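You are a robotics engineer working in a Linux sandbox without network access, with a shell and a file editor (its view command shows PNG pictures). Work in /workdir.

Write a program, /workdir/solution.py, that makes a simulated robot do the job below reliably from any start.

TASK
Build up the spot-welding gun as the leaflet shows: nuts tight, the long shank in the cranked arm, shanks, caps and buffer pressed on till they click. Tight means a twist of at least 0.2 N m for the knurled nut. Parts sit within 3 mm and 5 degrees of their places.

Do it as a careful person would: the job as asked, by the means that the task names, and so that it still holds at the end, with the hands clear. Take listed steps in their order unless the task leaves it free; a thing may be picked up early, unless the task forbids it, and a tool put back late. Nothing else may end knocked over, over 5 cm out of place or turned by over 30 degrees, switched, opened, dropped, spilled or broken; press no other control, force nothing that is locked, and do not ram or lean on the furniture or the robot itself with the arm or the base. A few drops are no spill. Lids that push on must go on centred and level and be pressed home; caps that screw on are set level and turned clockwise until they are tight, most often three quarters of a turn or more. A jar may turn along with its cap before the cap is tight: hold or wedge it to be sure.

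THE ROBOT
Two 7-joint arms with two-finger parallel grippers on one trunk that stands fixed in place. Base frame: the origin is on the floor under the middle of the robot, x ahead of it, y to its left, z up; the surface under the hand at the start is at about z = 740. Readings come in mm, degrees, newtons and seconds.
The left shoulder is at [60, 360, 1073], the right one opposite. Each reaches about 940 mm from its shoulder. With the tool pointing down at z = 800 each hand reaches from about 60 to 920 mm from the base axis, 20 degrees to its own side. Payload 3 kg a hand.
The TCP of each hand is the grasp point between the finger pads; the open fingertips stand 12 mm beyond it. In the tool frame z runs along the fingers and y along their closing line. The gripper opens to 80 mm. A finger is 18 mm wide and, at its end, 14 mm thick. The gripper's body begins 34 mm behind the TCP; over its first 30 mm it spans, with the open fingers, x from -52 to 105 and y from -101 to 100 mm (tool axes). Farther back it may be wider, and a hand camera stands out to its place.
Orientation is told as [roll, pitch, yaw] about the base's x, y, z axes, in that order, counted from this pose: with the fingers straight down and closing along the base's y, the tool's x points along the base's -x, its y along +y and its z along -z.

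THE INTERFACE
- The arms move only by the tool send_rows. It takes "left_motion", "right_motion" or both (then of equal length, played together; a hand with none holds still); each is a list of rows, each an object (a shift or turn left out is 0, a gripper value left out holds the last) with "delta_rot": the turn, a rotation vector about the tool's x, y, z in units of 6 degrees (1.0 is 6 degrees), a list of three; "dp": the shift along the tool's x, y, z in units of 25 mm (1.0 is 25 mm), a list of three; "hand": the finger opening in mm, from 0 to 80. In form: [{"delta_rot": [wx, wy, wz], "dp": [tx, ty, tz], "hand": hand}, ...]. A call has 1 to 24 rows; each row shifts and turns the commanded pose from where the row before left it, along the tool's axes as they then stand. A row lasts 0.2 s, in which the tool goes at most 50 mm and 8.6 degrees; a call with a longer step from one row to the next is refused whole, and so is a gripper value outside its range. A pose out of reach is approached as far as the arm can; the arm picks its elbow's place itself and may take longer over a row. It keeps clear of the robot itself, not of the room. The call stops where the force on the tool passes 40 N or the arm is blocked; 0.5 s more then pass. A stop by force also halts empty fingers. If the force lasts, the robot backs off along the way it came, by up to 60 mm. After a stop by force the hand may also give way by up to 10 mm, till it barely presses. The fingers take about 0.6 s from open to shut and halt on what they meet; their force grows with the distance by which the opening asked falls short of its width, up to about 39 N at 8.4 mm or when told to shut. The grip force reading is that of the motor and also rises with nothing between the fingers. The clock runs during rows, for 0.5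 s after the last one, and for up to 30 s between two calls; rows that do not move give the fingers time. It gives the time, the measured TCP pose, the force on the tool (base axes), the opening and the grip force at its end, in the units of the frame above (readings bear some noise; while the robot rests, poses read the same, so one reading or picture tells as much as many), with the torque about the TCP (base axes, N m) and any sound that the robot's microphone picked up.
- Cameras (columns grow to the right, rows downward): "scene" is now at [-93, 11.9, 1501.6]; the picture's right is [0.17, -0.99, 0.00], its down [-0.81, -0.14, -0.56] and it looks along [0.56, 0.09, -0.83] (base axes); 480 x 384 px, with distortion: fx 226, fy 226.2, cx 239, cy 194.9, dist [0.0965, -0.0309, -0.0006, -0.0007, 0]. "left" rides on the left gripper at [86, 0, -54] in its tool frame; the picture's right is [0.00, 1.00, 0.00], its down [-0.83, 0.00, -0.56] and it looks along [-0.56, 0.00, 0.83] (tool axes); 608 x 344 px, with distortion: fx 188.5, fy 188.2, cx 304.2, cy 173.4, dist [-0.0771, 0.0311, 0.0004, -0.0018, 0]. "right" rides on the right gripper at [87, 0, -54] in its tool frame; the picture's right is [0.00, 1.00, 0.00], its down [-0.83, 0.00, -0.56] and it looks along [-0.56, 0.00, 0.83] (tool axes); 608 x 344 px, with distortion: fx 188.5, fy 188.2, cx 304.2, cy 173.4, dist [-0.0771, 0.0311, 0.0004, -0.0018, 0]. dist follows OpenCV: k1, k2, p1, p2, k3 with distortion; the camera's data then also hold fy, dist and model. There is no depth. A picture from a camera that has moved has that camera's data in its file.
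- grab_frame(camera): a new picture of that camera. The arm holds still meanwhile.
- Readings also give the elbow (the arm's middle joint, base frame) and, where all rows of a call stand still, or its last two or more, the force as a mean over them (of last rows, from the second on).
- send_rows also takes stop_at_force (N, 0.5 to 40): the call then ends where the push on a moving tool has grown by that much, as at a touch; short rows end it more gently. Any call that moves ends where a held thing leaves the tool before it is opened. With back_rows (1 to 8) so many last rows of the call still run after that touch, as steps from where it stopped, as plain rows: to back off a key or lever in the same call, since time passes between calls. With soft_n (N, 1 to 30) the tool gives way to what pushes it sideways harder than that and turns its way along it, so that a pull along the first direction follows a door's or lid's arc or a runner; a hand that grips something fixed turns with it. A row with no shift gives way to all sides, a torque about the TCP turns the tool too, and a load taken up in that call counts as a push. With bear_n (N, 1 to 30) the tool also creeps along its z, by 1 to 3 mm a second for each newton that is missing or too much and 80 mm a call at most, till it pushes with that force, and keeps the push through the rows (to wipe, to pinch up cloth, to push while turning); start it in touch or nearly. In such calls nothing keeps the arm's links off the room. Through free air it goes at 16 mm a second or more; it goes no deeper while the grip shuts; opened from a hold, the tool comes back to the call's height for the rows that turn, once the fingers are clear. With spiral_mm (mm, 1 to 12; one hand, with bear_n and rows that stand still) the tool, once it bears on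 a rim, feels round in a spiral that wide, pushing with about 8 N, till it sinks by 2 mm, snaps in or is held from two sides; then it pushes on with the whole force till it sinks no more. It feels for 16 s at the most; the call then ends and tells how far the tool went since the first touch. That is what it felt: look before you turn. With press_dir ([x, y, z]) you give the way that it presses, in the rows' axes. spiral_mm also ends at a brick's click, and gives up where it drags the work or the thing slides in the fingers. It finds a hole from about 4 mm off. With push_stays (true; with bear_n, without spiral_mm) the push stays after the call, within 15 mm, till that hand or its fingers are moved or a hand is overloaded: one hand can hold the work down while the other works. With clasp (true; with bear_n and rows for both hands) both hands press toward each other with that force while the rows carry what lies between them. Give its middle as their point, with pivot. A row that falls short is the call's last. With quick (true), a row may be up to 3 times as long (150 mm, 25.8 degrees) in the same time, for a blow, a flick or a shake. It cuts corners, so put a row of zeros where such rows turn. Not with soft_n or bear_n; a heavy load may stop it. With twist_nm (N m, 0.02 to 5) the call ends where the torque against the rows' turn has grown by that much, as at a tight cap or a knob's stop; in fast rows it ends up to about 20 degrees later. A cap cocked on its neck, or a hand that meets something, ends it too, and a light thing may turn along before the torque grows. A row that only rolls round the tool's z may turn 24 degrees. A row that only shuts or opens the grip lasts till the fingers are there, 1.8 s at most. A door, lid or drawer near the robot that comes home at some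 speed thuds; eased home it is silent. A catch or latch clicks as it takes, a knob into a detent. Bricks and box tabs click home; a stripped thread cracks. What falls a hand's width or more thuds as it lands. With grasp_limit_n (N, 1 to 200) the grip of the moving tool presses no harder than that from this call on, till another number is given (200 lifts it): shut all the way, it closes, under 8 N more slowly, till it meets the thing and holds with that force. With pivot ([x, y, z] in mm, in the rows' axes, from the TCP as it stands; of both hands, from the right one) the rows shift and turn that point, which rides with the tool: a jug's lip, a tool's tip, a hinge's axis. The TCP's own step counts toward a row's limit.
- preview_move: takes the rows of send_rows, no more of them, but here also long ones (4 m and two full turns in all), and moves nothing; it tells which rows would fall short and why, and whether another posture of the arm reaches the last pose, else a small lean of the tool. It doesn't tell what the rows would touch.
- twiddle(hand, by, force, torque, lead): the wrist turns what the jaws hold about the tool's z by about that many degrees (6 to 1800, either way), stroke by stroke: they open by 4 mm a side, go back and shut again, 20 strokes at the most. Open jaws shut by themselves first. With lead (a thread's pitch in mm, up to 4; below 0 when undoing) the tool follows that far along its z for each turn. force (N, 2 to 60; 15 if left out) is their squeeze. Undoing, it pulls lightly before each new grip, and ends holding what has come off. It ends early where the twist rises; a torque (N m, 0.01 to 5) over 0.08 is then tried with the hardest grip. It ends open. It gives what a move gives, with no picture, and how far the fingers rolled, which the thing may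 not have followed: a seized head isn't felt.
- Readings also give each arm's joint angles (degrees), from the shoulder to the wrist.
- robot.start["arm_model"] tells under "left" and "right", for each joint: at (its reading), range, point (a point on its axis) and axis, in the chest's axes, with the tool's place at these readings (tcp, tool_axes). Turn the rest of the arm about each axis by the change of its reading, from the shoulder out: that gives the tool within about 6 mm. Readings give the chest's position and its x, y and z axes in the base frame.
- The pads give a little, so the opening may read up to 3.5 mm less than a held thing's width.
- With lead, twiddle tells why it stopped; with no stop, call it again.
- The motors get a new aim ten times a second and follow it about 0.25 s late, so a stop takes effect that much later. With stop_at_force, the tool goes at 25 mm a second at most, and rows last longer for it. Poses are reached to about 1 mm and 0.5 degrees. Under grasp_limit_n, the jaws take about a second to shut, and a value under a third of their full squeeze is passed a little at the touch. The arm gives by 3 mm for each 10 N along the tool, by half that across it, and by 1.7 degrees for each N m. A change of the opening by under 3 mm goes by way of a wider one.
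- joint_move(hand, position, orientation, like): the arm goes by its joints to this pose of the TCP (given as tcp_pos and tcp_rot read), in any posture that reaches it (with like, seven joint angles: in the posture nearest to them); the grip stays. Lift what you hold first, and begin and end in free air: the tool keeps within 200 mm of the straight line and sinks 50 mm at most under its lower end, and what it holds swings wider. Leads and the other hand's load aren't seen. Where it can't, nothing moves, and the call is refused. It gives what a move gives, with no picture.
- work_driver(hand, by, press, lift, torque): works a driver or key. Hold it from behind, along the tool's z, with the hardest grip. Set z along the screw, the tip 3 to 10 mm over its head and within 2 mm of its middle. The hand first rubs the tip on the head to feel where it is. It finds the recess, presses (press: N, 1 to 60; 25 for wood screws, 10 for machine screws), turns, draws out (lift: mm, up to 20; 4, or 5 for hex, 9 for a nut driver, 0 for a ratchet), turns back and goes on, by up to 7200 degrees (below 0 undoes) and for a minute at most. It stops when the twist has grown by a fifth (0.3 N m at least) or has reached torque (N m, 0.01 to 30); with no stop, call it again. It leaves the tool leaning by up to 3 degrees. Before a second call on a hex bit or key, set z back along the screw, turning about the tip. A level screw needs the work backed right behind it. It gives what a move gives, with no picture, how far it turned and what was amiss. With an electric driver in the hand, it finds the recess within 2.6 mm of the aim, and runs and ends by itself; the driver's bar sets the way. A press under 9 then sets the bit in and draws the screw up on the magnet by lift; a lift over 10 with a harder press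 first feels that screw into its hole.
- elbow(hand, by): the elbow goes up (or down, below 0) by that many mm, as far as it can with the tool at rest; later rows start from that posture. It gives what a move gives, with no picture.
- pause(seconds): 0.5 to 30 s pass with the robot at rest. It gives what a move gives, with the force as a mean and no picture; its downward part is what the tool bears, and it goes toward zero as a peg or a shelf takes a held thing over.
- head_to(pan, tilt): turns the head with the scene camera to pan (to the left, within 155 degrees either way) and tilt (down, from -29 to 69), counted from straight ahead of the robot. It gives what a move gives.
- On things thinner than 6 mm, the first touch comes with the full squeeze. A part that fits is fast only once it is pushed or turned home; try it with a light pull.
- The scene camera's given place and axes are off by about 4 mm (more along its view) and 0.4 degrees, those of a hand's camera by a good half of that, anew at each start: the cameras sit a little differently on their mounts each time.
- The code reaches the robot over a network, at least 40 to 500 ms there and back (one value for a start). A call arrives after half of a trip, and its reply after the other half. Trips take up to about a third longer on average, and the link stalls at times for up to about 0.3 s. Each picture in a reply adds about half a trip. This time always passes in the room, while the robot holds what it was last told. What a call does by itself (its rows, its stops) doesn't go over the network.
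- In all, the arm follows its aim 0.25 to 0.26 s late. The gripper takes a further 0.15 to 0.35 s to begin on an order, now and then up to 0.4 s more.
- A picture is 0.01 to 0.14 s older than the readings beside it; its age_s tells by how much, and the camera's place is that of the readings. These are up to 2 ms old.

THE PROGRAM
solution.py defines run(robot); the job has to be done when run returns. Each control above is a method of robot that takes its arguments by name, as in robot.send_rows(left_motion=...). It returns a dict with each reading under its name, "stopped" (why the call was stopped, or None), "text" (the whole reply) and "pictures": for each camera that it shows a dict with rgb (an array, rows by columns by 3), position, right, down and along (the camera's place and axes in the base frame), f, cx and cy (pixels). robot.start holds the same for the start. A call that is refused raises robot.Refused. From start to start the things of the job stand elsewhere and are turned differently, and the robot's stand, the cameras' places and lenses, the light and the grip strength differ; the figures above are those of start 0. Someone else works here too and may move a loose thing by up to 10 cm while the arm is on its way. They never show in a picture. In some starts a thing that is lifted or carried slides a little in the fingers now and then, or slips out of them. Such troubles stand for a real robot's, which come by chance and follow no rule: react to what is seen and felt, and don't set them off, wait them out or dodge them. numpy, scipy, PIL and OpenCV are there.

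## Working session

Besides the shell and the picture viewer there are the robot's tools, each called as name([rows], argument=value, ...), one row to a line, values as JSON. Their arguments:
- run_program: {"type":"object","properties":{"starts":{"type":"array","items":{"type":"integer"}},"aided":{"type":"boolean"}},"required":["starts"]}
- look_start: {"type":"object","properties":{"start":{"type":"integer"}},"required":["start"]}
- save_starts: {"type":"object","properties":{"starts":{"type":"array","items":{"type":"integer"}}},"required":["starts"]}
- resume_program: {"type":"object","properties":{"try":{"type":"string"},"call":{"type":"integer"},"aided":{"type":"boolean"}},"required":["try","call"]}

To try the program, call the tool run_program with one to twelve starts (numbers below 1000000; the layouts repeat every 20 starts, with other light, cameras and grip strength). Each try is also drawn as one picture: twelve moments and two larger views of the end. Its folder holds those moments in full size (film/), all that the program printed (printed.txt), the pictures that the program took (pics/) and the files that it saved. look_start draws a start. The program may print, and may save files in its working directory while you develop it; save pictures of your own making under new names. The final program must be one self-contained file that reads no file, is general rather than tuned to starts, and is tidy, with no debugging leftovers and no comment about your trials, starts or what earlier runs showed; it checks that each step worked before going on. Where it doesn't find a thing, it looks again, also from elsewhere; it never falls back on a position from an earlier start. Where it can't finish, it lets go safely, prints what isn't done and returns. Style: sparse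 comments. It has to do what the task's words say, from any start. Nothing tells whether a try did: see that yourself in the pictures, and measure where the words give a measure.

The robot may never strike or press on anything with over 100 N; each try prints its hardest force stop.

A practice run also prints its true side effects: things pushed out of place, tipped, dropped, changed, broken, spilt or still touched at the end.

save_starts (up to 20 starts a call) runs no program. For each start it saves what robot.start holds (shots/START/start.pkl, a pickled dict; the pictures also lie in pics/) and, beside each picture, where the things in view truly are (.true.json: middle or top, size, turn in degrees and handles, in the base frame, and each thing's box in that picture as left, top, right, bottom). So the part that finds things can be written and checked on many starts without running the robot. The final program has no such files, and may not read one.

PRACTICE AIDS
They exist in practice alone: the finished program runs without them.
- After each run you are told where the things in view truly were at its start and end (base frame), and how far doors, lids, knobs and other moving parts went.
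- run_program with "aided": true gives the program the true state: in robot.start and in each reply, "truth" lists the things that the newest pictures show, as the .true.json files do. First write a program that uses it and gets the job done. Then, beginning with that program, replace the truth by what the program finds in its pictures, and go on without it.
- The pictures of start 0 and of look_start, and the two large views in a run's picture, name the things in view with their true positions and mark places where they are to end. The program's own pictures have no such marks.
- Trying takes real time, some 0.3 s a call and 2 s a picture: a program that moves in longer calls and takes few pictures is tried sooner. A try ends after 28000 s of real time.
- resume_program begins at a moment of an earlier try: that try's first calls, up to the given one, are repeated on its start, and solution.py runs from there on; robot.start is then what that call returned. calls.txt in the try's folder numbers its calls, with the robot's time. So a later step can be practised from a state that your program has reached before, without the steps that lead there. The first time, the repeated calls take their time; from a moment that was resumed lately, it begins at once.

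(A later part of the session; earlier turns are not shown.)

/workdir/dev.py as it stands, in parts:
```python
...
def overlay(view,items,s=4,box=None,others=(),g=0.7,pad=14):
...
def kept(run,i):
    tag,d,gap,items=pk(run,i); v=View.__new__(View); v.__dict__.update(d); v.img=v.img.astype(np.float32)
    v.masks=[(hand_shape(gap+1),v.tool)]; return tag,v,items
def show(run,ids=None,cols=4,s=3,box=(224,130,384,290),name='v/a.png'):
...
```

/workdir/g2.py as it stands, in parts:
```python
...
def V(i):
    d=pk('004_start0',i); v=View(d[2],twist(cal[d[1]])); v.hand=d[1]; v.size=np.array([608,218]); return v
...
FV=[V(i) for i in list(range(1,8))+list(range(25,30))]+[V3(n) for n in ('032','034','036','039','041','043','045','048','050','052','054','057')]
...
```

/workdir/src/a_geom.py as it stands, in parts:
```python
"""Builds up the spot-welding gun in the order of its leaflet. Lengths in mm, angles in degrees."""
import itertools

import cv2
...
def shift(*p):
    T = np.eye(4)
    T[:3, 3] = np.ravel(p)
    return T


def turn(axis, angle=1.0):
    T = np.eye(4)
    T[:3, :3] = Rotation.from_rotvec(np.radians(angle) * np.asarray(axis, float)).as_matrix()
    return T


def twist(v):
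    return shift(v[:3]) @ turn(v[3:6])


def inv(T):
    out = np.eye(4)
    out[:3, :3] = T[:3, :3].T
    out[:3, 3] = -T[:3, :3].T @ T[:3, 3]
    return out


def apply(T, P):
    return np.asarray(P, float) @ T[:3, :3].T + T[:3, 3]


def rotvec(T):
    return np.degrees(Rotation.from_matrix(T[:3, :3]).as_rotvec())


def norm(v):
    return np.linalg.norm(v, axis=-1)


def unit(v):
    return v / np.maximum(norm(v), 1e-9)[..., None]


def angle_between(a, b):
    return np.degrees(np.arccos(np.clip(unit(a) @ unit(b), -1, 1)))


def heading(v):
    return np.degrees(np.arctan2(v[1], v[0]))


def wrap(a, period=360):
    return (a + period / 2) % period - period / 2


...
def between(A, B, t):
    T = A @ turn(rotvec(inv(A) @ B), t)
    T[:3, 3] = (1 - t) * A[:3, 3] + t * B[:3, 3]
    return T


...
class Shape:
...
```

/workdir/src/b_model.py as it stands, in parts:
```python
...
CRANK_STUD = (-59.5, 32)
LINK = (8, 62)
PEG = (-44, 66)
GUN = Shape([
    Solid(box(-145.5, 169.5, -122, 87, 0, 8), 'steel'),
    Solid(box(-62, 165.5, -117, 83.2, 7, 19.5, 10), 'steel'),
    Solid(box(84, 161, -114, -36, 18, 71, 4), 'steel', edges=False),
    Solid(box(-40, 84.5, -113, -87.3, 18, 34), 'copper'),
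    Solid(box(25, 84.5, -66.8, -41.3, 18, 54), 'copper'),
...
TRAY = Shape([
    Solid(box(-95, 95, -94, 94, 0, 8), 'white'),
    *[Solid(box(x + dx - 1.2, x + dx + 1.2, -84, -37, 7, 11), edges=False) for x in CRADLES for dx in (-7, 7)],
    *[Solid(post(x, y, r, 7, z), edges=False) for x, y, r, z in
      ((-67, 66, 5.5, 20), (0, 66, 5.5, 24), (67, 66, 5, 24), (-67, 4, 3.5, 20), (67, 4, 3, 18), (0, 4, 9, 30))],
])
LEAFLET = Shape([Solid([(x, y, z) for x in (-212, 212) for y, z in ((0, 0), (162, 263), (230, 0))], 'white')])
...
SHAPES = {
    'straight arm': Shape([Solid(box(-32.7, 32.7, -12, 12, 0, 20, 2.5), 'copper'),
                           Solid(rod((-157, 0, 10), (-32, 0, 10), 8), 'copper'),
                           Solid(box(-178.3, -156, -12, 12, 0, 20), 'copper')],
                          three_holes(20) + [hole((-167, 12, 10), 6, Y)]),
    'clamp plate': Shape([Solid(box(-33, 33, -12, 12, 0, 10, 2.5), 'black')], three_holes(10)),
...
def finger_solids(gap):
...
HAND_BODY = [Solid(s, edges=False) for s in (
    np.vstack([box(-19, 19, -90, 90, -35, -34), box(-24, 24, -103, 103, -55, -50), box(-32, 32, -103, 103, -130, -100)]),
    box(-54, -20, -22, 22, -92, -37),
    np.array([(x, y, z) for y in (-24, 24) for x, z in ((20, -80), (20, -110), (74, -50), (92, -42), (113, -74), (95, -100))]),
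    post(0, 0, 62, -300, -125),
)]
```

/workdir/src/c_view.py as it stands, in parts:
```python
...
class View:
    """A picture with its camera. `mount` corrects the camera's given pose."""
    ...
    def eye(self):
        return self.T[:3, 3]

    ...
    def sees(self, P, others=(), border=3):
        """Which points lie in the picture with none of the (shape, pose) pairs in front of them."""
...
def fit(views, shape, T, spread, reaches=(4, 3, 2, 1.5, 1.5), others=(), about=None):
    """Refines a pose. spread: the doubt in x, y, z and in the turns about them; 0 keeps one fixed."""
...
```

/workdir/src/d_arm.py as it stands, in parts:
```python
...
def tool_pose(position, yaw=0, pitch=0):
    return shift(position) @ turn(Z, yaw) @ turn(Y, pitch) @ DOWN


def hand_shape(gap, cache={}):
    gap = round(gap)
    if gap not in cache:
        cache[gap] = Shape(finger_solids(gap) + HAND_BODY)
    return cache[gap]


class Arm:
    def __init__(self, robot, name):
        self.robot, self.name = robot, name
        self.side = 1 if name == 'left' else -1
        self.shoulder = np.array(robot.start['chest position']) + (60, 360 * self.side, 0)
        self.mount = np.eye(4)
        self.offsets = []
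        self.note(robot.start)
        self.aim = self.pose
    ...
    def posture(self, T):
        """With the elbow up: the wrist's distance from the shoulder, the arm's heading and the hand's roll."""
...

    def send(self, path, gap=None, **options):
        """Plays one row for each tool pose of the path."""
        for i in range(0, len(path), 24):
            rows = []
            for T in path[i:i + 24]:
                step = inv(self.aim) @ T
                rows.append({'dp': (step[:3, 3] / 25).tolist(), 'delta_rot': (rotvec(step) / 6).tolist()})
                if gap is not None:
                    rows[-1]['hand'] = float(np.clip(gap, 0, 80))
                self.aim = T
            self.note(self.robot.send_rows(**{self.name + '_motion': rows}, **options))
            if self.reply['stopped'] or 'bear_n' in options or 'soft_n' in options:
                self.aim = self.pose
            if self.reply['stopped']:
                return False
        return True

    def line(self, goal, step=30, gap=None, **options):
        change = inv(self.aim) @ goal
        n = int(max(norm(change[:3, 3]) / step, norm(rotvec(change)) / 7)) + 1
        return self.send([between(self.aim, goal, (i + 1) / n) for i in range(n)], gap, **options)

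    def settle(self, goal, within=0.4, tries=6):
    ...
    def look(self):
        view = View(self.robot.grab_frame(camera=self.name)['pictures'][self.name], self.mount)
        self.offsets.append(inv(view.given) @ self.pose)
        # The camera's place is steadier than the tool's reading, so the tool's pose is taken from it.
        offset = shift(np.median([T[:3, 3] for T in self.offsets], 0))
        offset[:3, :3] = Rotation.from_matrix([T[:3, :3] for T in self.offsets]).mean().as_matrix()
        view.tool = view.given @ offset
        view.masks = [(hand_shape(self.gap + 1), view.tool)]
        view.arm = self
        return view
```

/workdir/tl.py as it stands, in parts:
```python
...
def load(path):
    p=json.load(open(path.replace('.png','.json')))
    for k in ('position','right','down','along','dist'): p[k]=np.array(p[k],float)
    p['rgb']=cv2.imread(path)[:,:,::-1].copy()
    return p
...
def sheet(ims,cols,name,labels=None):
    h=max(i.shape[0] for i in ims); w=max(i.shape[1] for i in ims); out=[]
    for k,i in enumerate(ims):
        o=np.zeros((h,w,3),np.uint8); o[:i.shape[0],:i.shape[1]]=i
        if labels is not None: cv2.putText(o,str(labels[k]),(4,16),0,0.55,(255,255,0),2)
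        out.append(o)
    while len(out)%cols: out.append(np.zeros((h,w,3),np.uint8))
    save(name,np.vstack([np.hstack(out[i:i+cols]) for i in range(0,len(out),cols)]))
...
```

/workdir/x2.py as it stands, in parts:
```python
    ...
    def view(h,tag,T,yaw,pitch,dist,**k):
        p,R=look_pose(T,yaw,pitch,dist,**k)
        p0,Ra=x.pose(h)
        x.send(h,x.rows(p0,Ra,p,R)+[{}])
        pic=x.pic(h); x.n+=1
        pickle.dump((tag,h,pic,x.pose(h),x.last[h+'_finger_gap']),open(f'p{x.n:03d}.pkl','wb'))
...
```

View /workdir/v/a.png

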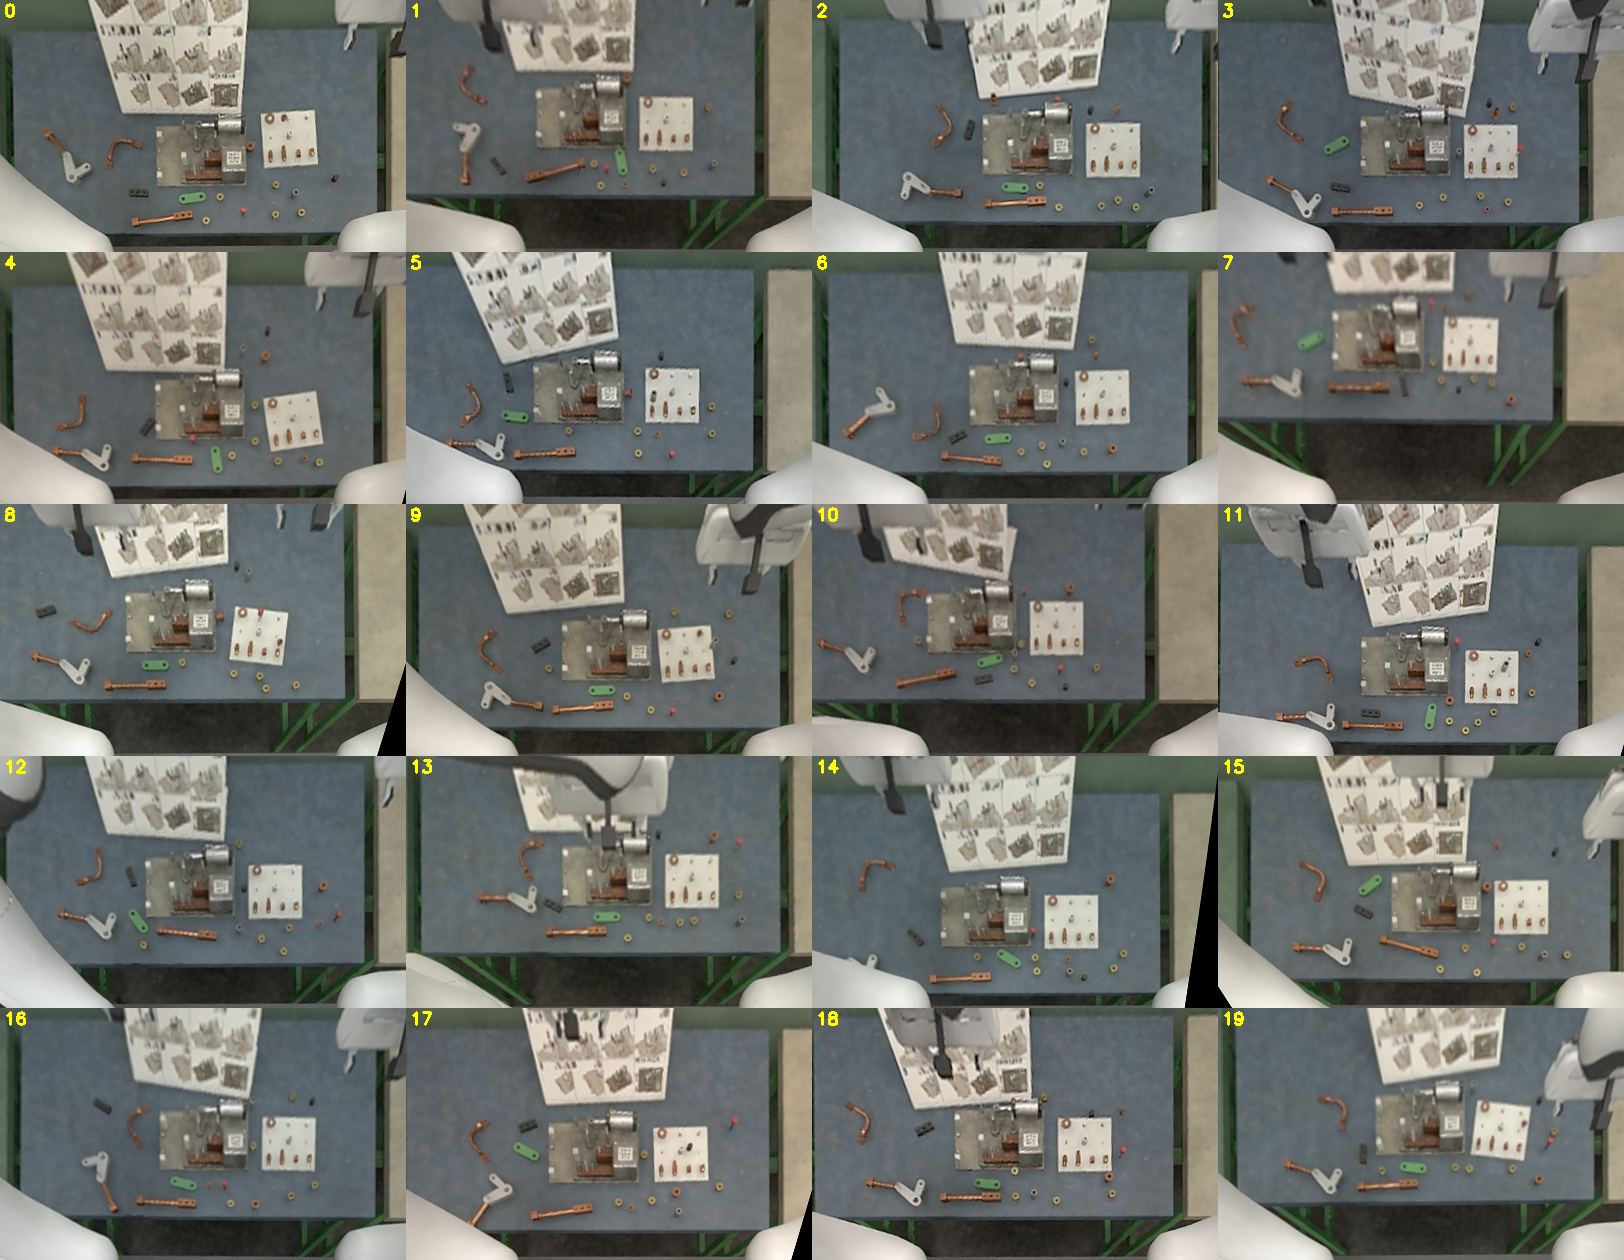

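```bash
cd /workdir; cat > tr.py <<'E'
from dev import *
TN={'straight copper arm':'straight arm','black clamp plate':'clamp plate','thrust washer':'washer','cranked moving arm':'cranked arm','large pivot bush':'large bush','spacer sleeve':'sleeve','green side plate':'side plate','small link bush':'small bush','link pin':'pin','braided copper shunt':'shunt','knurled nut':'nut','rubber buffer':'buffer'}
def tpose(t):
    n=TN[t['name']]; return n,shift(t['centre'])@turn(Z,t['yaw'])@turn(Y,t['tilt'])@shift(-SHAPES[n].centre)
def truth(s): return [tpose(t) for t in json.load(open(f'shots/{s}/pics/000_scene.true.json'))['things']]
E
python3 - <<'E'
from g2 import *
from tr import *
items=truth(0)
for n,T in items: print(n,T[:3,3],round(heading(T[:3,0]),1))
allv=[V(i) for i in range(1,34) if __import__('os').path.exists(f'runs/004_start0/p{i:03d}.pkl')]
ims=[]
for n,T in items:
    if n in('cranked arm','shunt','nut','pin','washer','small bush','buffer','sleeve','large bush'):
        sh=SHAPES[n]; c=apply(T,sh.centre)[None]
        vs=sorted([v for v in allv+FV if v.sees(c,border=25)[0]],key=lambda v:norm(v.eye-c[0]))
        if vs:
            o=overlay(vs[0],[(sh,T)],3 if sh.radius>40 else 6); ims.append(o[:400,:400])
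sheet(ims,5,'v/a.png')
E
```

```text
straight arm [265.88 142.72 740.  ] -83.0
clamp plate [352. 302. 740.] -92.0
washer [ 599.  -163.   754.6] -87.0
cranked arm [401.71 529.14 740.  ] -139.0
large bush [502. -93. 740.] -97.0
sleeve [ 337. -248.  740.] -38.0
side plate [331.  111.  740.1] -83.0
small bush [ 601. -211.  748.] 175.0
pin [274. -68. 740.] 153.0
shunt [448.54 406.82 740.  ] 166.0
nut [248.   62.  739.7] 168.0
nut [ 275.  -273.   739.7] 76.0
nut [ 268.  -182.   739.7] 166.0
nut [ 373.  -184.   739.7] 78.0
nut [331.   12.  739.7] 138.0
buffer [ 395.  -393.   739.5] 71.0
```

View /workdir/v/a.png

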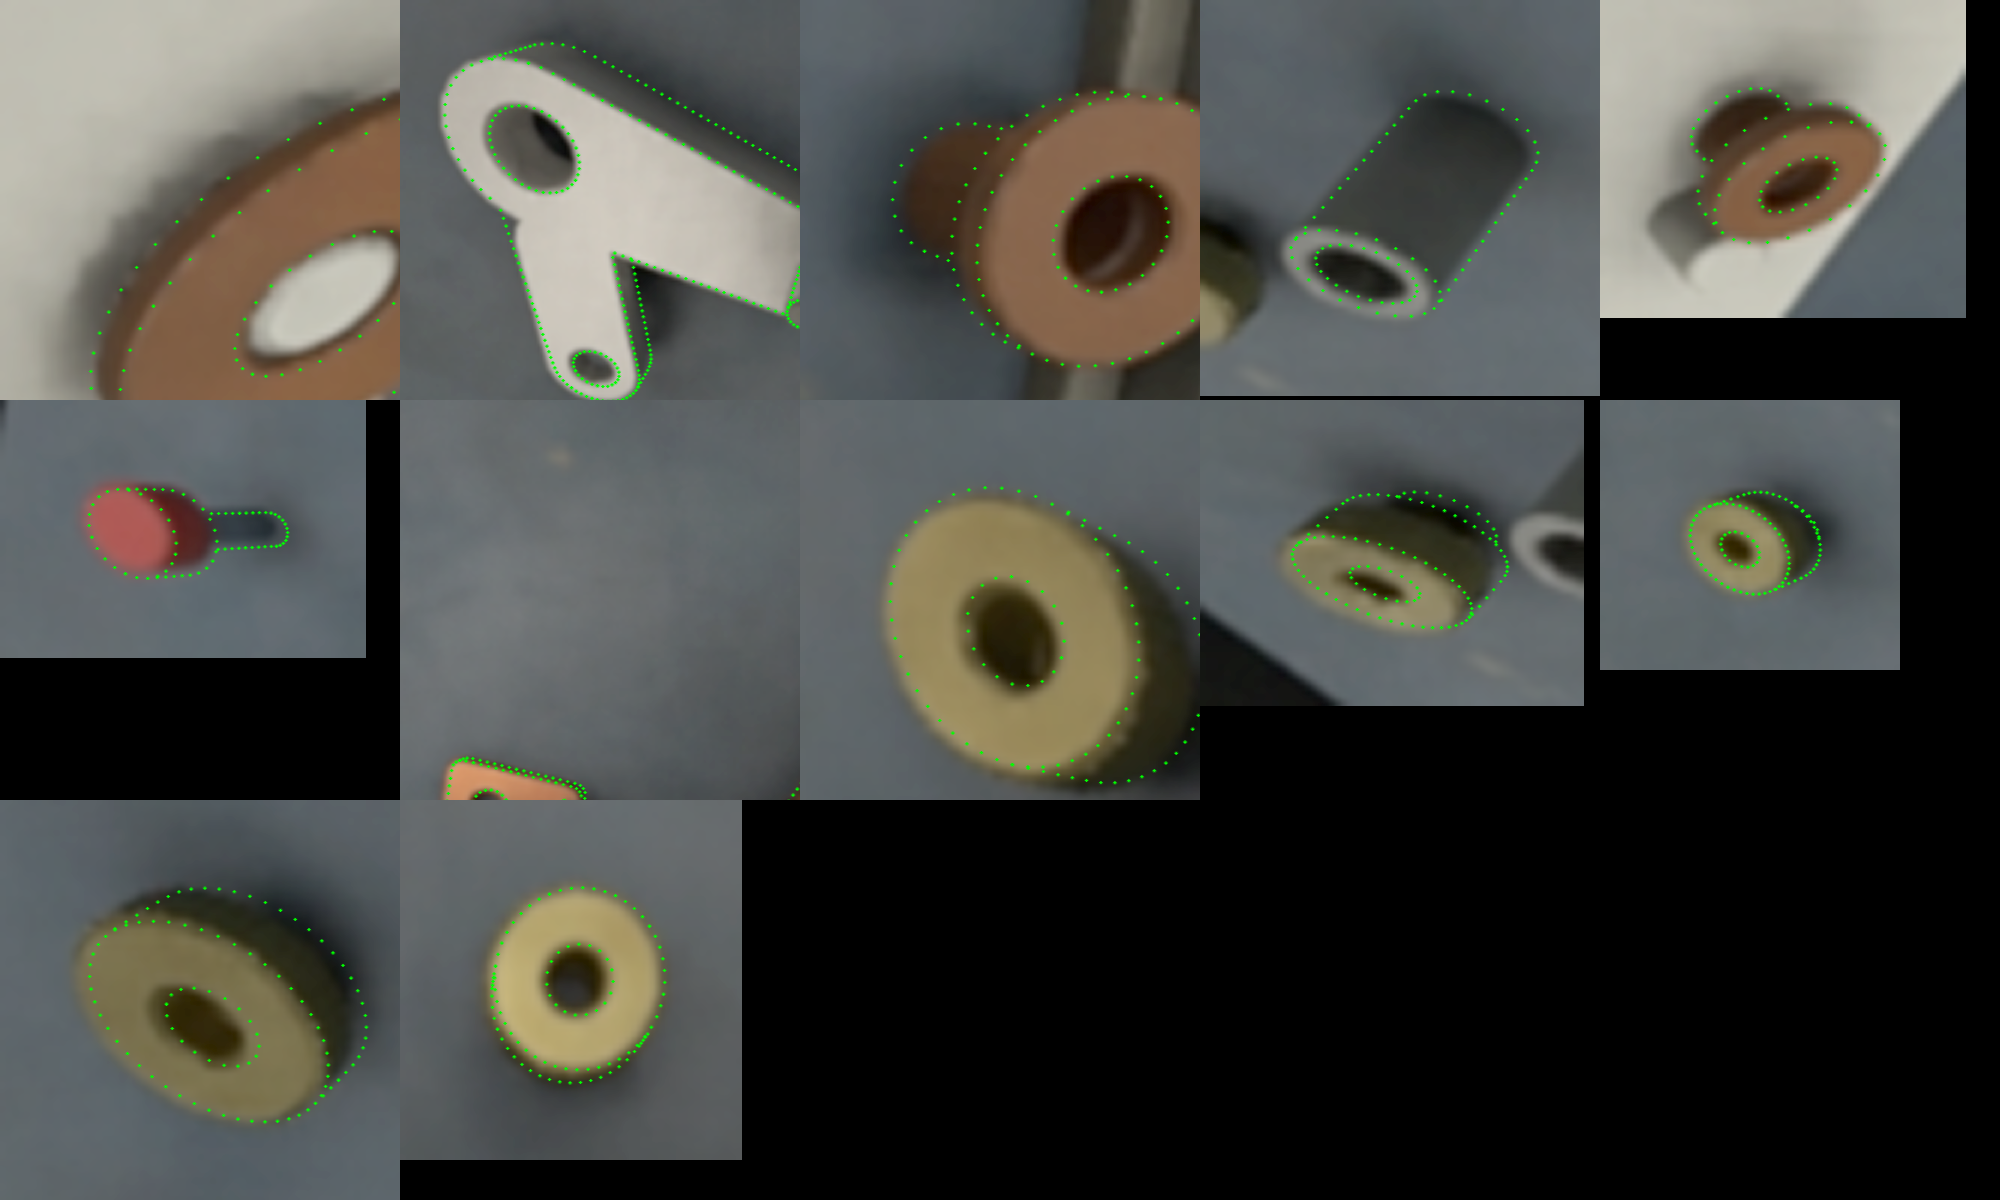

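```bash
cd /workdir; python3 - <<'E'
import re
s=open('src/d_arm.py').read()
s=s.replace('''def hand_shape(gap, cache={}):
    gap = round(gap)
    if gap not in cache:
        cache[gap] = Shape(finger_solids(gap) + HAND_BODY)
    return cache[gap]
''','''@functools.cache
def hand_shape(gap):
    return Shape(finger_solids(gap) + HAND_BODY[:1])


@functools.cache
def hand_bulk(gap):
    return Bulk([(s, np.eye(4)) for s in finger_solids(gap) + HAND_BODY])
''').replace("hand_shape(self.gap + 1)","hand_shape(round(self.gap) + 1)")
open('src/d_arm.py','w').write(s)
s=open('src/a_geom.py').read()
s=s.replace("import itertools\n","import functools\nimport itertools\n")
s+='''

class Bulk:
    """Placed convex solids, stacked for quick clearance tests."""

    def __init__(self, placed):
        self.points = np.vstack([np.c_[apply(T, s.points), np.ones(len(s.points))] for s, T in placed]).astype('f4')
        self.planes = np.vstack([s.planes @ inv(T) for s, T in placed]).astype('f4')
        self.first_point = np.cumsum([0] + [len(s.points) for s, _ in placed[:-1]])
        self.first_plane = np.cumsum([0] + [len(s.planes) for s, _ in placed[:-1]])

    def gaps(self, other, T):
        heights = other.points @ (self.planes @ T.astype('f4')).T
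        return np.maximum.reduceat(np.minimum.reduceat(heights, other.first_point, 0), self.first_plane, 1)

    def clearance(self, other, T):
        """A lower bound on the distance to the other bulk at the pose T."""
        return float(np.maximum(self.gaps(other, T), other.gaps(self, inv(T)).T).min())

    def lowest(self, T):
        return float((self.points @ T[2]).min())
'''
open('src/a_geom.py','w').write(s)
s=open('dev.py').read().replace("hand_shape(gap+1)","hand_shape(round(gap)+1)")
open('dev.py','w').write(s)
E
cat > /tmp/t.py <<'E'
from tr import *
from g2 import FV
G0=shift(495.9,89.2,740)@turn(Z,-89.95)
p=load('shots/0/pics/000_scene.png'); v=View(p); l=View(load('shots/0/pics/000_left.png'))
T=shift(628,150,740)@turn(Z,-90)
T=fit([v,l],LEAFLET,T,(20,20,0,0,0,5),(8,6,4,3,2,2)); print(T[:3,3],heading(T[:3,0]))
U=fit(FV,TRAY,shift(536,-236,740)@turn(Z,-86.5),(5,5,0,0,0,3)); print(U[:3,3],heading(U[:3,0]))
sheet([overlay(v,[(LEAFLET,T),(TRAY,U),(GUN,G0)],3),overlay(l,[(LEAFLET,T)],2)],2,'v/a.png')
items=truth(0)+[]
t=time.time(); B=Bulk([(s,T) for n,T in items for s in SHAPES[n].solids]+[(s,G0) for s in GUN.solids]); print(time.time()-t,B.points.shape,B.planes.shape)
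h=hand_bulk(40); print(h.points.shape,h.planes.shape); t=time.time()
for y in range(0,360,30): print(round(B.clearance(h,tool_pose((331,12,756),y)),1),end=' ')
print((time.time()-t)/12)
E
cp /tmp/t.py t.py; python3 t.py
```

```text
[631.37 152.48 740.  ] -91.18344693693781
[ 536.6  -232.83  740.  ] -86.46588985471982
0.0038466453552246094 (2648, 4) (1464, 4)
(140, 4) (98, 4)
-2.9 -20.8 -21.0 -17.7 -13.0 -13.0 -13.0 -20.8 -21.0 -17.7 -5.9 -4.9 0.003068864345550537
```

View /workdir/v/a.png

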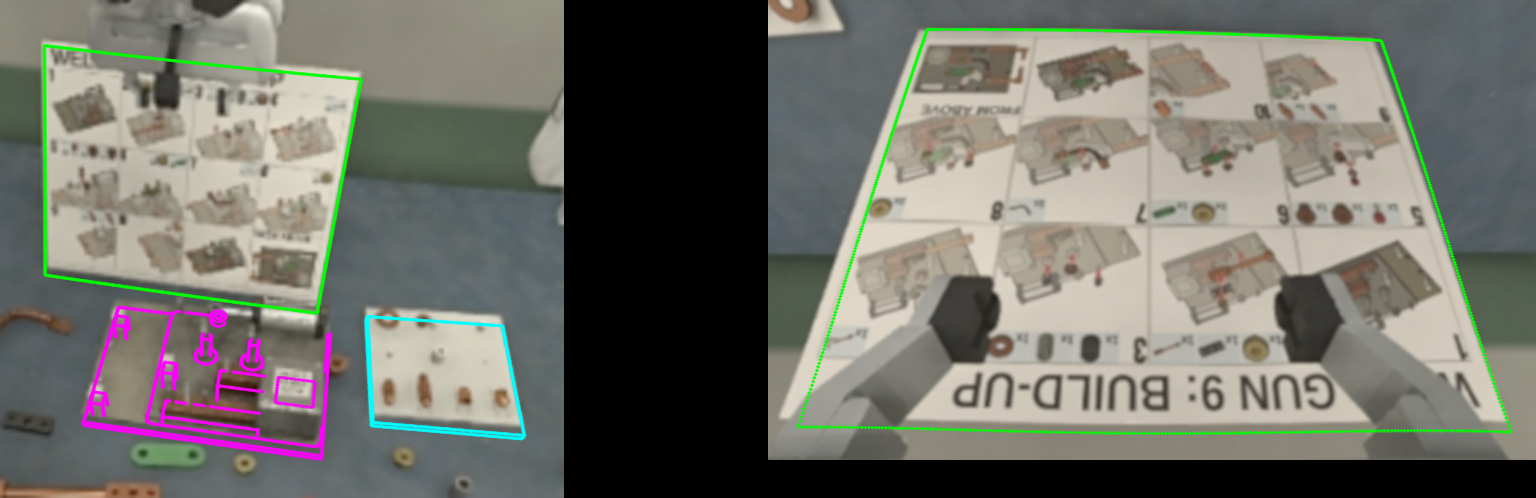

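```bash
cd /workdir; cat > src/e_plan.py <<'E'


# ---------------------------------------------------------------- the bench and the ways to take hold of things

def at(x, y, z, yaw=0):
    return shift(x, y, z) @ turn(Z, yaw)


# Where a part is pinched: the point, the closing line (None on a round part), the width there,
# how far the fingertips may go past the point, and a cost for the less handy ones.
HOLDS = {
    'straight arm': [((x, 0, 10), Y, 16, 7, abs(x + 65) / 20) for x in (-65, -50, -80, -95)],
    'clamp plate': [((x, 0, 5), Y, 24, 4, abs(x) / 12) for x in (0, -12, 12, -22, 22)],
    'nut': [((0, 0, 10), None, 25.2, 6, 0)],
    'buffer': [((0, 0, 11), None, 18, 7, 0)],
    'washer': [((0, 0, 2.4), None, 34, 2, 0)],
    'sleeve': [((0, 0, 21), None, 19.6, 8, 0), ((0, 0, 25), None, 19.6, 4, 1.5)],
    'cranked arm': [((x, 36, 10), Y, 16, 7, abs(x + 93) / 15) for x in (-93, -105, -118)],
    'large bush': [((0, 0, 22), None, 30, 4, 0)],
    'small bush': [((0, 0, 12), None, 20, 4, 0)],
    'pin': [((0, 0, 33), None, 18, 4, 0)],
    'side plate': [((x, 0, 5), Y, 32, 4, abs(x) / 12) for x in (0, -12, 12, -24, 24)],
    'shunt': [((-87, 10.3, 7), unit(np.array([0.69, 0.72, 0])), 14, 5.5, 0), ((-76, 3.7, 7), unit(np.array([0.34, 0.94, 0])), 14, 5.5, 0.5),
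              ((-94, 20.7, 7), unit(np.array([0.93, 0.37, 0])), 14, 5.5, 0.5)],
    'short shank': [((0, 0, 27), None, 16, 4, 0)],
    'long shank': [((0, 0, 33), None, 16, 4, 0)],
    'cap': [((0, 0, 8), None, 16, 4, 0)],
}
ROUND = {name for name, holds in HOLDS.items() if holds[0][1] is None}
TWO_WAY = {'clamp plate', 'side plate'}
PITCHES = (0, 10, -10, 20, -20, 30, 40, 50)


class Part:
    def __init__(self, name, pose):
        self.name, self.shape, self.pose = name, SHAPES[name], pose
        self.fitted = False

    @property
    def centre(self):
        return apply(self.pose, self.shape.centre)

    @property
    def floor(self):
        return apply(self.pose, self.shape.points)[:, 2].min()


class Bench:
    def __init__(self, gun, tray, leaflet):
        self.gun, self.tray, self.leaflet = gun, tray, leaflet
        self.level = gun[2, 3]
        self.parts = []

    def things(self, without=None):
        fixed = [(GUN, self.gun), (TRAY, self.tray), (LEAFLET, self.leaflet)]
        return fixed + [(p.shape, p.pose) for p in self.parts if p is not without]

    def obstacles(self, near, reach, without=None, above=0):
        """The solids within reach of a point that stand higher than a level."""
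        placed = [(s, T) for shape, T in self.things(without) for s in shape.solids
                  if norm(apply(T, s.centre) - near) < reach + s.radius and apply(T, s.points)[:, 2].max() > above]
        return Bulk(placed or [(LEAFLET.solids[0], self.leaflet)])


def spun_to(pose, direction):
    """The pose of a round part, turned about its own axis till its y lies toward the direction."""
    return pose @ turn(Z, heading(direction @ pose[:3, :3]) - 90)


def crowding(clearance, least=1.0):
    return np.inf if clearance < least else 4 * (max(0, 9 - clearance) / 8) ** 2


def effort(arm, T):
    strain = arm.strain(T)
    return np.inf if strain > 1 else 3 * strain ** 2


class Grip:
    """One way to take a part: the tool's pose, the opening on the way in, and the part's pose in the tool."""

    def __init__(self, arm, part, tool, width, cost, key):
        self.arm, self.part, self.tool, self.width, self.cost, self.key = arm, part, tool, width, cost, key
        self.held = inv(tool) @ (spun_to(part.pose, tool[:3, 1]) if part.name in ROUND else part.pose)
        self.opening = width + 12


def grips(arms, part):
    axis, floor = part.pose[:3, 2], part.floor
    for k, (point, closing, width, past, cost) in enumerate(HOLDS[part.name]):
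        point = apply(part.pose, point)
        if closing is not None:
            yaws = heading(part.pose[:3, :3] @ closing) + np.array([-90, 90])
        elif abs(axis[2]) > 0.9:
            yaws = range(0, 360, 15)
        else:
            yaws = heading(axis) + np.array([0, 180])
        for yaw, pitch in itertools.product(yaws, PITCHES):
            slant = np.radians(abs(pitch))
            depth = min(past, (point[2] - floor - 0.7 - 9 * np.sin(slant)) / np.cos(slant))
            if depth > -1:
                tool = tool_pose(point, yaw, pitch) @ shift(0, 0, depth - 12)
                for arm in arms:
                    total = cost + effort(arm, tool) + (pitch / 25) ** 2 + (pitch < 0) * 0.3 + (past - depth) / 4
                    if total < np.inf:
                        same = 0 if closing is None and abs(axis[2]) > 0.9 else yaw
                        yield Grip(arm, part, tool, width, total, (arm.name, k, pitch, same))


def room_cost(around, floor, tool, width, slack):
    """The cost of the hand's nearness to other things, and the widest of the openings that is safe there."""
    best = np.inf, width + slack[-1]
    if hand_bulk(None).lowest(tool) > floor + 3:
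        for extra in slack:
            cost = crowding(around.clearance(hand_bulk(round(width + extra)), tool)) + (slack[0] - extra) / 6
            best = min(best, (cost, width + extra))
            if cost < 0.5:
                break
    return best


def ways_in(grip, target):
    spins = range(0, 360, 15) if grip.part.name in ROUND else (0, 180) if grip.part.name in TWO_WAY else (0,)
    return [target @ turn(Z, spin) @ inv(grip.held) for spin in spins]


def best_way_in(bench, grip, target, around):
    options = []
    for tool in ways_in(grip, target):
        lean = angle_between(tool[:3, 2], -Z)
        if lean < 75 and abs(tool[2, 1]) < 0.55:
            options.append((effort(grip.arm, tool) + (lean / 45) ** 2 + 6 * abs(tool[2, 1]) + grip.arm.awkwardness(tool), tool))
    best = np.inf, None
    for cost, tool in sorted(options, key=lambda o: o[0]):
        if cost >= best[0]:
            break
        cost += room_cost(around, bench.level, tool, grip.width, (7,))[0]
        if cost < best[0]:
            best = cost, tool
    return best


def plan_direct(bench, arms, part, target):
    """The best grip that both lifts the part and brings it to the target: (cost, grip, tool pose at the target)."""
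    here = bench.obstacles(part.centre, 260, part, part.floor + 1)
    there = bench.obstacles(target[:3, 3], 330, part)
    ways, best = {}, (np.inf, None, None)
    for grip in sorted(grips(arms, part), key=lambda g: g.cost):
        if grip.cost >= best[0]:
            break
        if grip.key not in ways:
            ways[grip.key] = best_way_in(bench, grip, target, there)
        cost = grip.cost + ways[grip.key][0] + grip.arm.awkwardness(grip.tool)
        if cost < best[0]:
            room, grip.opening = room_cost(here, part.floor, grip.tool, grip.width, (14, 9, 5))
            if cost + room < best[0]:
                best = cost + room, grip, ways[grip.key][1]
    return best
E
python3 - <<'E'
s=open('/workdir/src/d_arm.py').read()
s=s.replace('''    return Bulk([(s, np.eye(4)) for s in finger_solids(gap) + HAND_BODY])''','''    return Bulk([(s, np.eye(4)) for s in (finger_solids(gap) if gap is not None else []) + HAND_BODY])''')
s=s.replace('''    def send(self''','''    def awkwardness(self, T):
        return 0.3 * (self.posture(T)[2] / 90) ** 2

    def polar(self, T):
        """Radius and heading from the shoulder, and the hand's yaw, counted so that the wrist can follow it."""
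        d = T[:3, 3] - self.shoulder
        yaw = heading(T[:3, 1]) - 90
        return np.array([norm(d[:2]), heading(d), heading(d) + wrap(yaw - heading(d) + 45 * self.side) - 45 * self.side])

    def arc(self, A, B, inward=0):
        """The tool's poses on a swing about the shoulder, as a function of the share of the way."""
        a, b = self.polar(A), self.polar(B)
        A0, B0 = turn(Z, -a[2]) @ A, turn(Z, -b[2]) @ B

        def pose(t):
            radius, bearing, yaw = a + t * (b - a) - (inward * np.sin(np.pi * t), 0, 0)
            T = turn(Z, yaw) @ between(A0, B0, t)
            T[:2, 3] = apply(turn(Z, bearing), radius * X)[:2] + self.shoulder[:2]
            return T
        return pose

    def send(self''')
s=s.replace('''class Arm:''','''def eased(pose, step):
    """Poses along a way, slow at both ends and at most a step or 8 degrees apart."""
    probe = [pose(t) for t in np.linspace(0, 1, 9)]
    steps = [inv(a) @ b for a, b in zip(probe, probe[1:])]
    n = int(8 * max(max(norm(s[:3, 3]) / step, norm(rotvec(s)) / 8) for s in steps)) + 1
    shares = np.cumsum([0.5] + [1] * (n - 1) + [0.5]) / n if n > 1 else [1]
    return [pose(t) for t in shares]


def straight(A, B, step):
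    return eased(lambda t: between(A, B, t), step)


class Arm:''')
s=s.replace('''        change = inv(self.aim) @ goal
        n = int(max(norm(change[:3, 3]) / step, norm(rotvec(change)) / 7)) + 1
        return self.send([between(self.aim, goal, (i + 1) / n) for i in range(n)], gap, **options)
''','''        return self.send(straight(self.aim, goal, step), gap, **options)
''')
open('/workdir/src/d_arm.py','w').write(s)
E
cat > src/f_move.py <<'E'


def at_height(T, z):
    return shift(0, 0, z - T[2, 3]) @ T


def route(bench, arm, goal, gap, load=None, held=None):
    """A way up, round and down to the goal that keeps the hand and its load clear of everything."""
    start = arm.aim
    around = bench.obstacles(goal[:3, 3], 2000, load)
    moving = [(s, np.eye(4)) for s in finger_solids(gap) + HAND_BODY]
    moving = Bulk(moving + ([(s, held) for s in load.shape.solids] if load else []))
    best = -np.inf, None
    for height, inward in sorted(itertools.product((70, 100, 135, 170, 230, 320, 400), (0, 60, 120, -60)),
                                 key=lambda o: o[0] + 1.5 * abs(o[1])):
        A, B = (at_height(T, max(T[2, 3], bench.level + height)) for T in (start, goal))
        swing = eased(arm.arc(A, B, inward), 42)
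        room = min(min(around.clearance(moving, T), moving.lowest(T) - bench.level - 15) for T in [A] + swing)
        room -= 100 * max(0, max(map(arm.strain, swing)) - max(0.9, arm.strain(start), arm.strain(goal)))
        if room > best[0]:
            rise = straight(start, A, 30) if A[2, 3] > start[2, 3] + 1 else []
            sink = straight(B, goal, 30) if B[2, 3] > goal[2, 3] + 1 else []
            best = room, rise + swing + sink
        if room > 18:
            break
    return best[1]
E
cat > xh.py <<'E'

import pickle,time
np.set_printoptions(precision=2,suppress=True,linewidth=170)
class Spy:
    def __init__(s,r): s.r=r; s.start=r.start; s.Refused=r.Refused; s.n=0; s.loud=False
    def __getattr__(s,name):
        def f(**k):
            o=getattr(s.r,name)(**k); s.n+=1
            if name!='grab_frame':
                h=k.get('hand') or ('left' if 'left_motion' in k else 'right')
                extra={a:str(b)[:150] for a,b in o.items() if not a.startswith(('left','right','chest','head','text','pictures','clock','stops so','truth')) and b}
                if s.loud or extra: print(f"  [{s.n}] {name} {({a:b for a,b in k.items() if 'motion' not in a and a not in('hand','press_dir')})} t{o['clock']} {o[h+'_tcp_pos']} r{o[h+'_tcp_rot']} F{o[h+'_force']} M{o[h+'_moment']} gap {o[h+'_finger_gap']} gf {o[h+'_gripper_force']} {extra or ''}".replace(', ',' '))
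            return o
        return f
CAL={'left':[1.02,-0.1,-2.04,-0.17,0.09,0.13],'right':[2.21,4.08,-4.75,-0.06,-0.02,0.04]}
OFF={'left':(85.26,-0.25,-54.87),'right':(87.02,0.23,-54.46)}
G0=shift(495.9,89.2,740)@turn(Z,-89.95)
P0=[('straight arm',265.9,142.7,740,-83),('clamp plate',352,302,740,-92),('washer',599,-163,755,0),('cranked arm',401.7,529.1,740,-139),('large bush',502,-93,740,0),('sleeve',337,-248,740,0),('side plate',331,111,740,-83),('small bush',601,-211,748,0),('pin',274,-68,740,0),('shunt',448.5,406.8,740,166),('nut',248,62,740,0),('nut',275,-273,740,0),('nut',268,-182,740,0),('nut',373,-184,740,0),('nut',331,12,740,0),('buffer',395,-393,740,0)]
def bench0():
    b=Bench(G0,at(536.6,-232.8,740,-86.5),at(631,152,740,-91.2)); b.parts=[Part(p[0],at(*p[1:])) for p in P0]
    for n,x,y,s in (('short shank',-72,-79,-1),('long shank',-24,-35,1),('cap',24,-71,-1),('cap',72,-49,1)):
        b.parts.append(Part(n,b.tray@shift(x,y,16)@turn(X,90*s)))
    return b
def setup(robot):
    r=Spy(robot); L,R=Arm(r,'left'),Arm(r,'right')
    for a in (L,R):
        a.mount=twist(CAL[a.name]); T=shift(OFF[a.name]); T[:3,:3]=np.array([[0,1,0],[-.8274,0,-.5616],[-.5616,0,.8274]]).T
        a.offsets=[inv(T)]*8
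    return r,L,R
NP=[0]
def keep(view,tag,items):
    NP[0]+=1; d=dict(view.__dict__); d.pop('arm'); d.pop('masks'); d['img']=d['img'].astype(np.float16)
    pickle.dump((tag,d,view.arm.gap,items),open(f'p{NP[0]:03d}.pkl','wb'))
STEPS=[('straight arm',at(-6,-100,34),46),('clamp plate',at(-6,-100,54),26),('nut',at(-6,-100,64),16),('buffer',at(*PEG,31),16),('washer',at(0,0,29),56),('sleeve',at(64,0,29),56),('cranked arm',at(0,0,34),51),('large bush',at(0,0,34),51),('small bush',at(*LINK,44),10),('pin',at(*LINK,30),28),('side plate',at(32,0,59),26),('nut',at(0,0,69),16),('nut',at(64,0,69),16),('shunt',at(38,-54,54),20),('nut',at(38,-54,58),16),('nut',at(*CRANK_STUD,58),16),
('short shank',shift(-173,-88-15.3,44)@turn(X,-90),15.3),('long shank',shift(-173,24+15.3,44)@turn(X,90),15.3),('cap',shift(-173,-88+14.6,44)@turn(X,-90),7.5),('cap',shift(-173,24-28.6,44)@turn(X,90),7.5)]
E
cat > t.py <<'E'
from tr import *
exec(open('xh.py').read())
class Fake: start=pickle.load(open('shots/0/start.pkl','rb')); Refused=Exception
r,L,R=setup(Fake); b=bench0()
for n,T,lift in STEPS:
    t=time.time(); target=b.gun@T
    plans=[plan_direct(b,(L,R),p,target) for p in b.parts if p.name==n and not p.fitted]
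    c,g,tool=min(plans,key=lambda p:p[0])
    if g is None: print(n,'NONE',time.time()-t); p=[p for p in b.parts if p.name==n and not p.fitted][0]
    else:
        p=g.part; t1=time.time(); w=route(b,g.arm,shift(0,0,45)@g.tool,g.opening); g.arm.aim=g.tool; w2=route(b,g.arm,shift(0,0,lift+8)@tool,g.width,p,g.held); g.arm.aim=shift(0,0,60)@tool
        print(n,'%.2f'%c,g.key,'yaw %.0f'%g.arm.polar(g.tool)[2],'open',g.opening-g.width,'-> %.0f'%g.arm.polar(tool)[2],'%.1fs %.1fs'%(t1-t,time.time()-t1),len(w),len(w2),max(T[2,3] for T in w2).round())
    p.pose=target; p.fitted=True
E
python3 t.py
```

```text
straight arm 0.07 ('right', 0, 0, np.float64(97.0)) yaw 97 open 14 -> 90 0.2s 0.4s 19 14 875.0
clamp plate 3.13 ('right', 0, 0, np.float64(88.0)) yaw 88 open 14 -> 90 0.4s 0.3s 8 16 875.0
nut 1.57 ('right', 0, 0, 0) yaw 60 open 14.000000000000004 -> 60 8.2s 0.4s 8 13 875.0
buffer 0.43 ('right', 0, 10, 0) yaw 0 open 14 -> -30 0.3s 0.6s 17 23 840.0
washer NONE 1.0484635829925537
sleeve 1.63 ('left', 1, 0, 0) yaw -60 open 14.0 -> -45 1.9s 0.6s 15 19 910.0
cranked arm 1.09 ('left', 0, 20, np.float64(41.0)) yaw 41 open 14 -> 90 0.1s 0.7s 19 17 875.0
large bush NONE 2.1306674480438232
small bush NONE 1.994680643081665
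pin 2.58 ('left', 0, 0, 0) yaw -75 open 14 -> -30 1.9s 1.2s 26 20 910.0
side plate NONE 1.267002820968628
nut 1.44 ('left', 0, 0, 0) yaw -60 open 14.000000000000004 -> -30 6.9s 0.5s 13 15 875.0
nut 1.44 ('left', 0, 0, 0) yaw -75 open 14.000000000000004 -> -45 5.2s 0.4s 14 17 875.0
shunt 2.62 ('left', 2, 20, np.float64(-82.30489053920311)) yaw -82 open 14 -> 22 0.1s 0.9s 11 24 875.0
nut 1.30 ('left', 0, 0, 0) yaw -75 open 14.000000000000004 -> -90 4.2s 0.4s 17 17 875.0
nut 1.94 ('left', 0, 20, 0) yaw -165 open 14.000000000000004 -> 0 2.5s 0.8s 14 30 875.0
short shank 4.55 ('left', 0, 20, np.float64(3.5000000000000018)) yaw 4 open 14 -> 0 0.7s 0.7s 13 23 875.0
long shank 0.44 ('left', 0, 0, np.float64(3.5)) yaw 4 open 14 -> 0 0.1s 0.9s 20 23 875.0
cap 2.47 ('right', 0, 0, np.float64(3.5000000000000018)) yaw 4 open 14 -> 0 0.8s 1.0s 16 26 875.0
cap 3.24 ('right', 0, -10, np.float64(3.5)) yaw 3 open 14 -> 0 0.4s 1.0s 23 27 875.0
```

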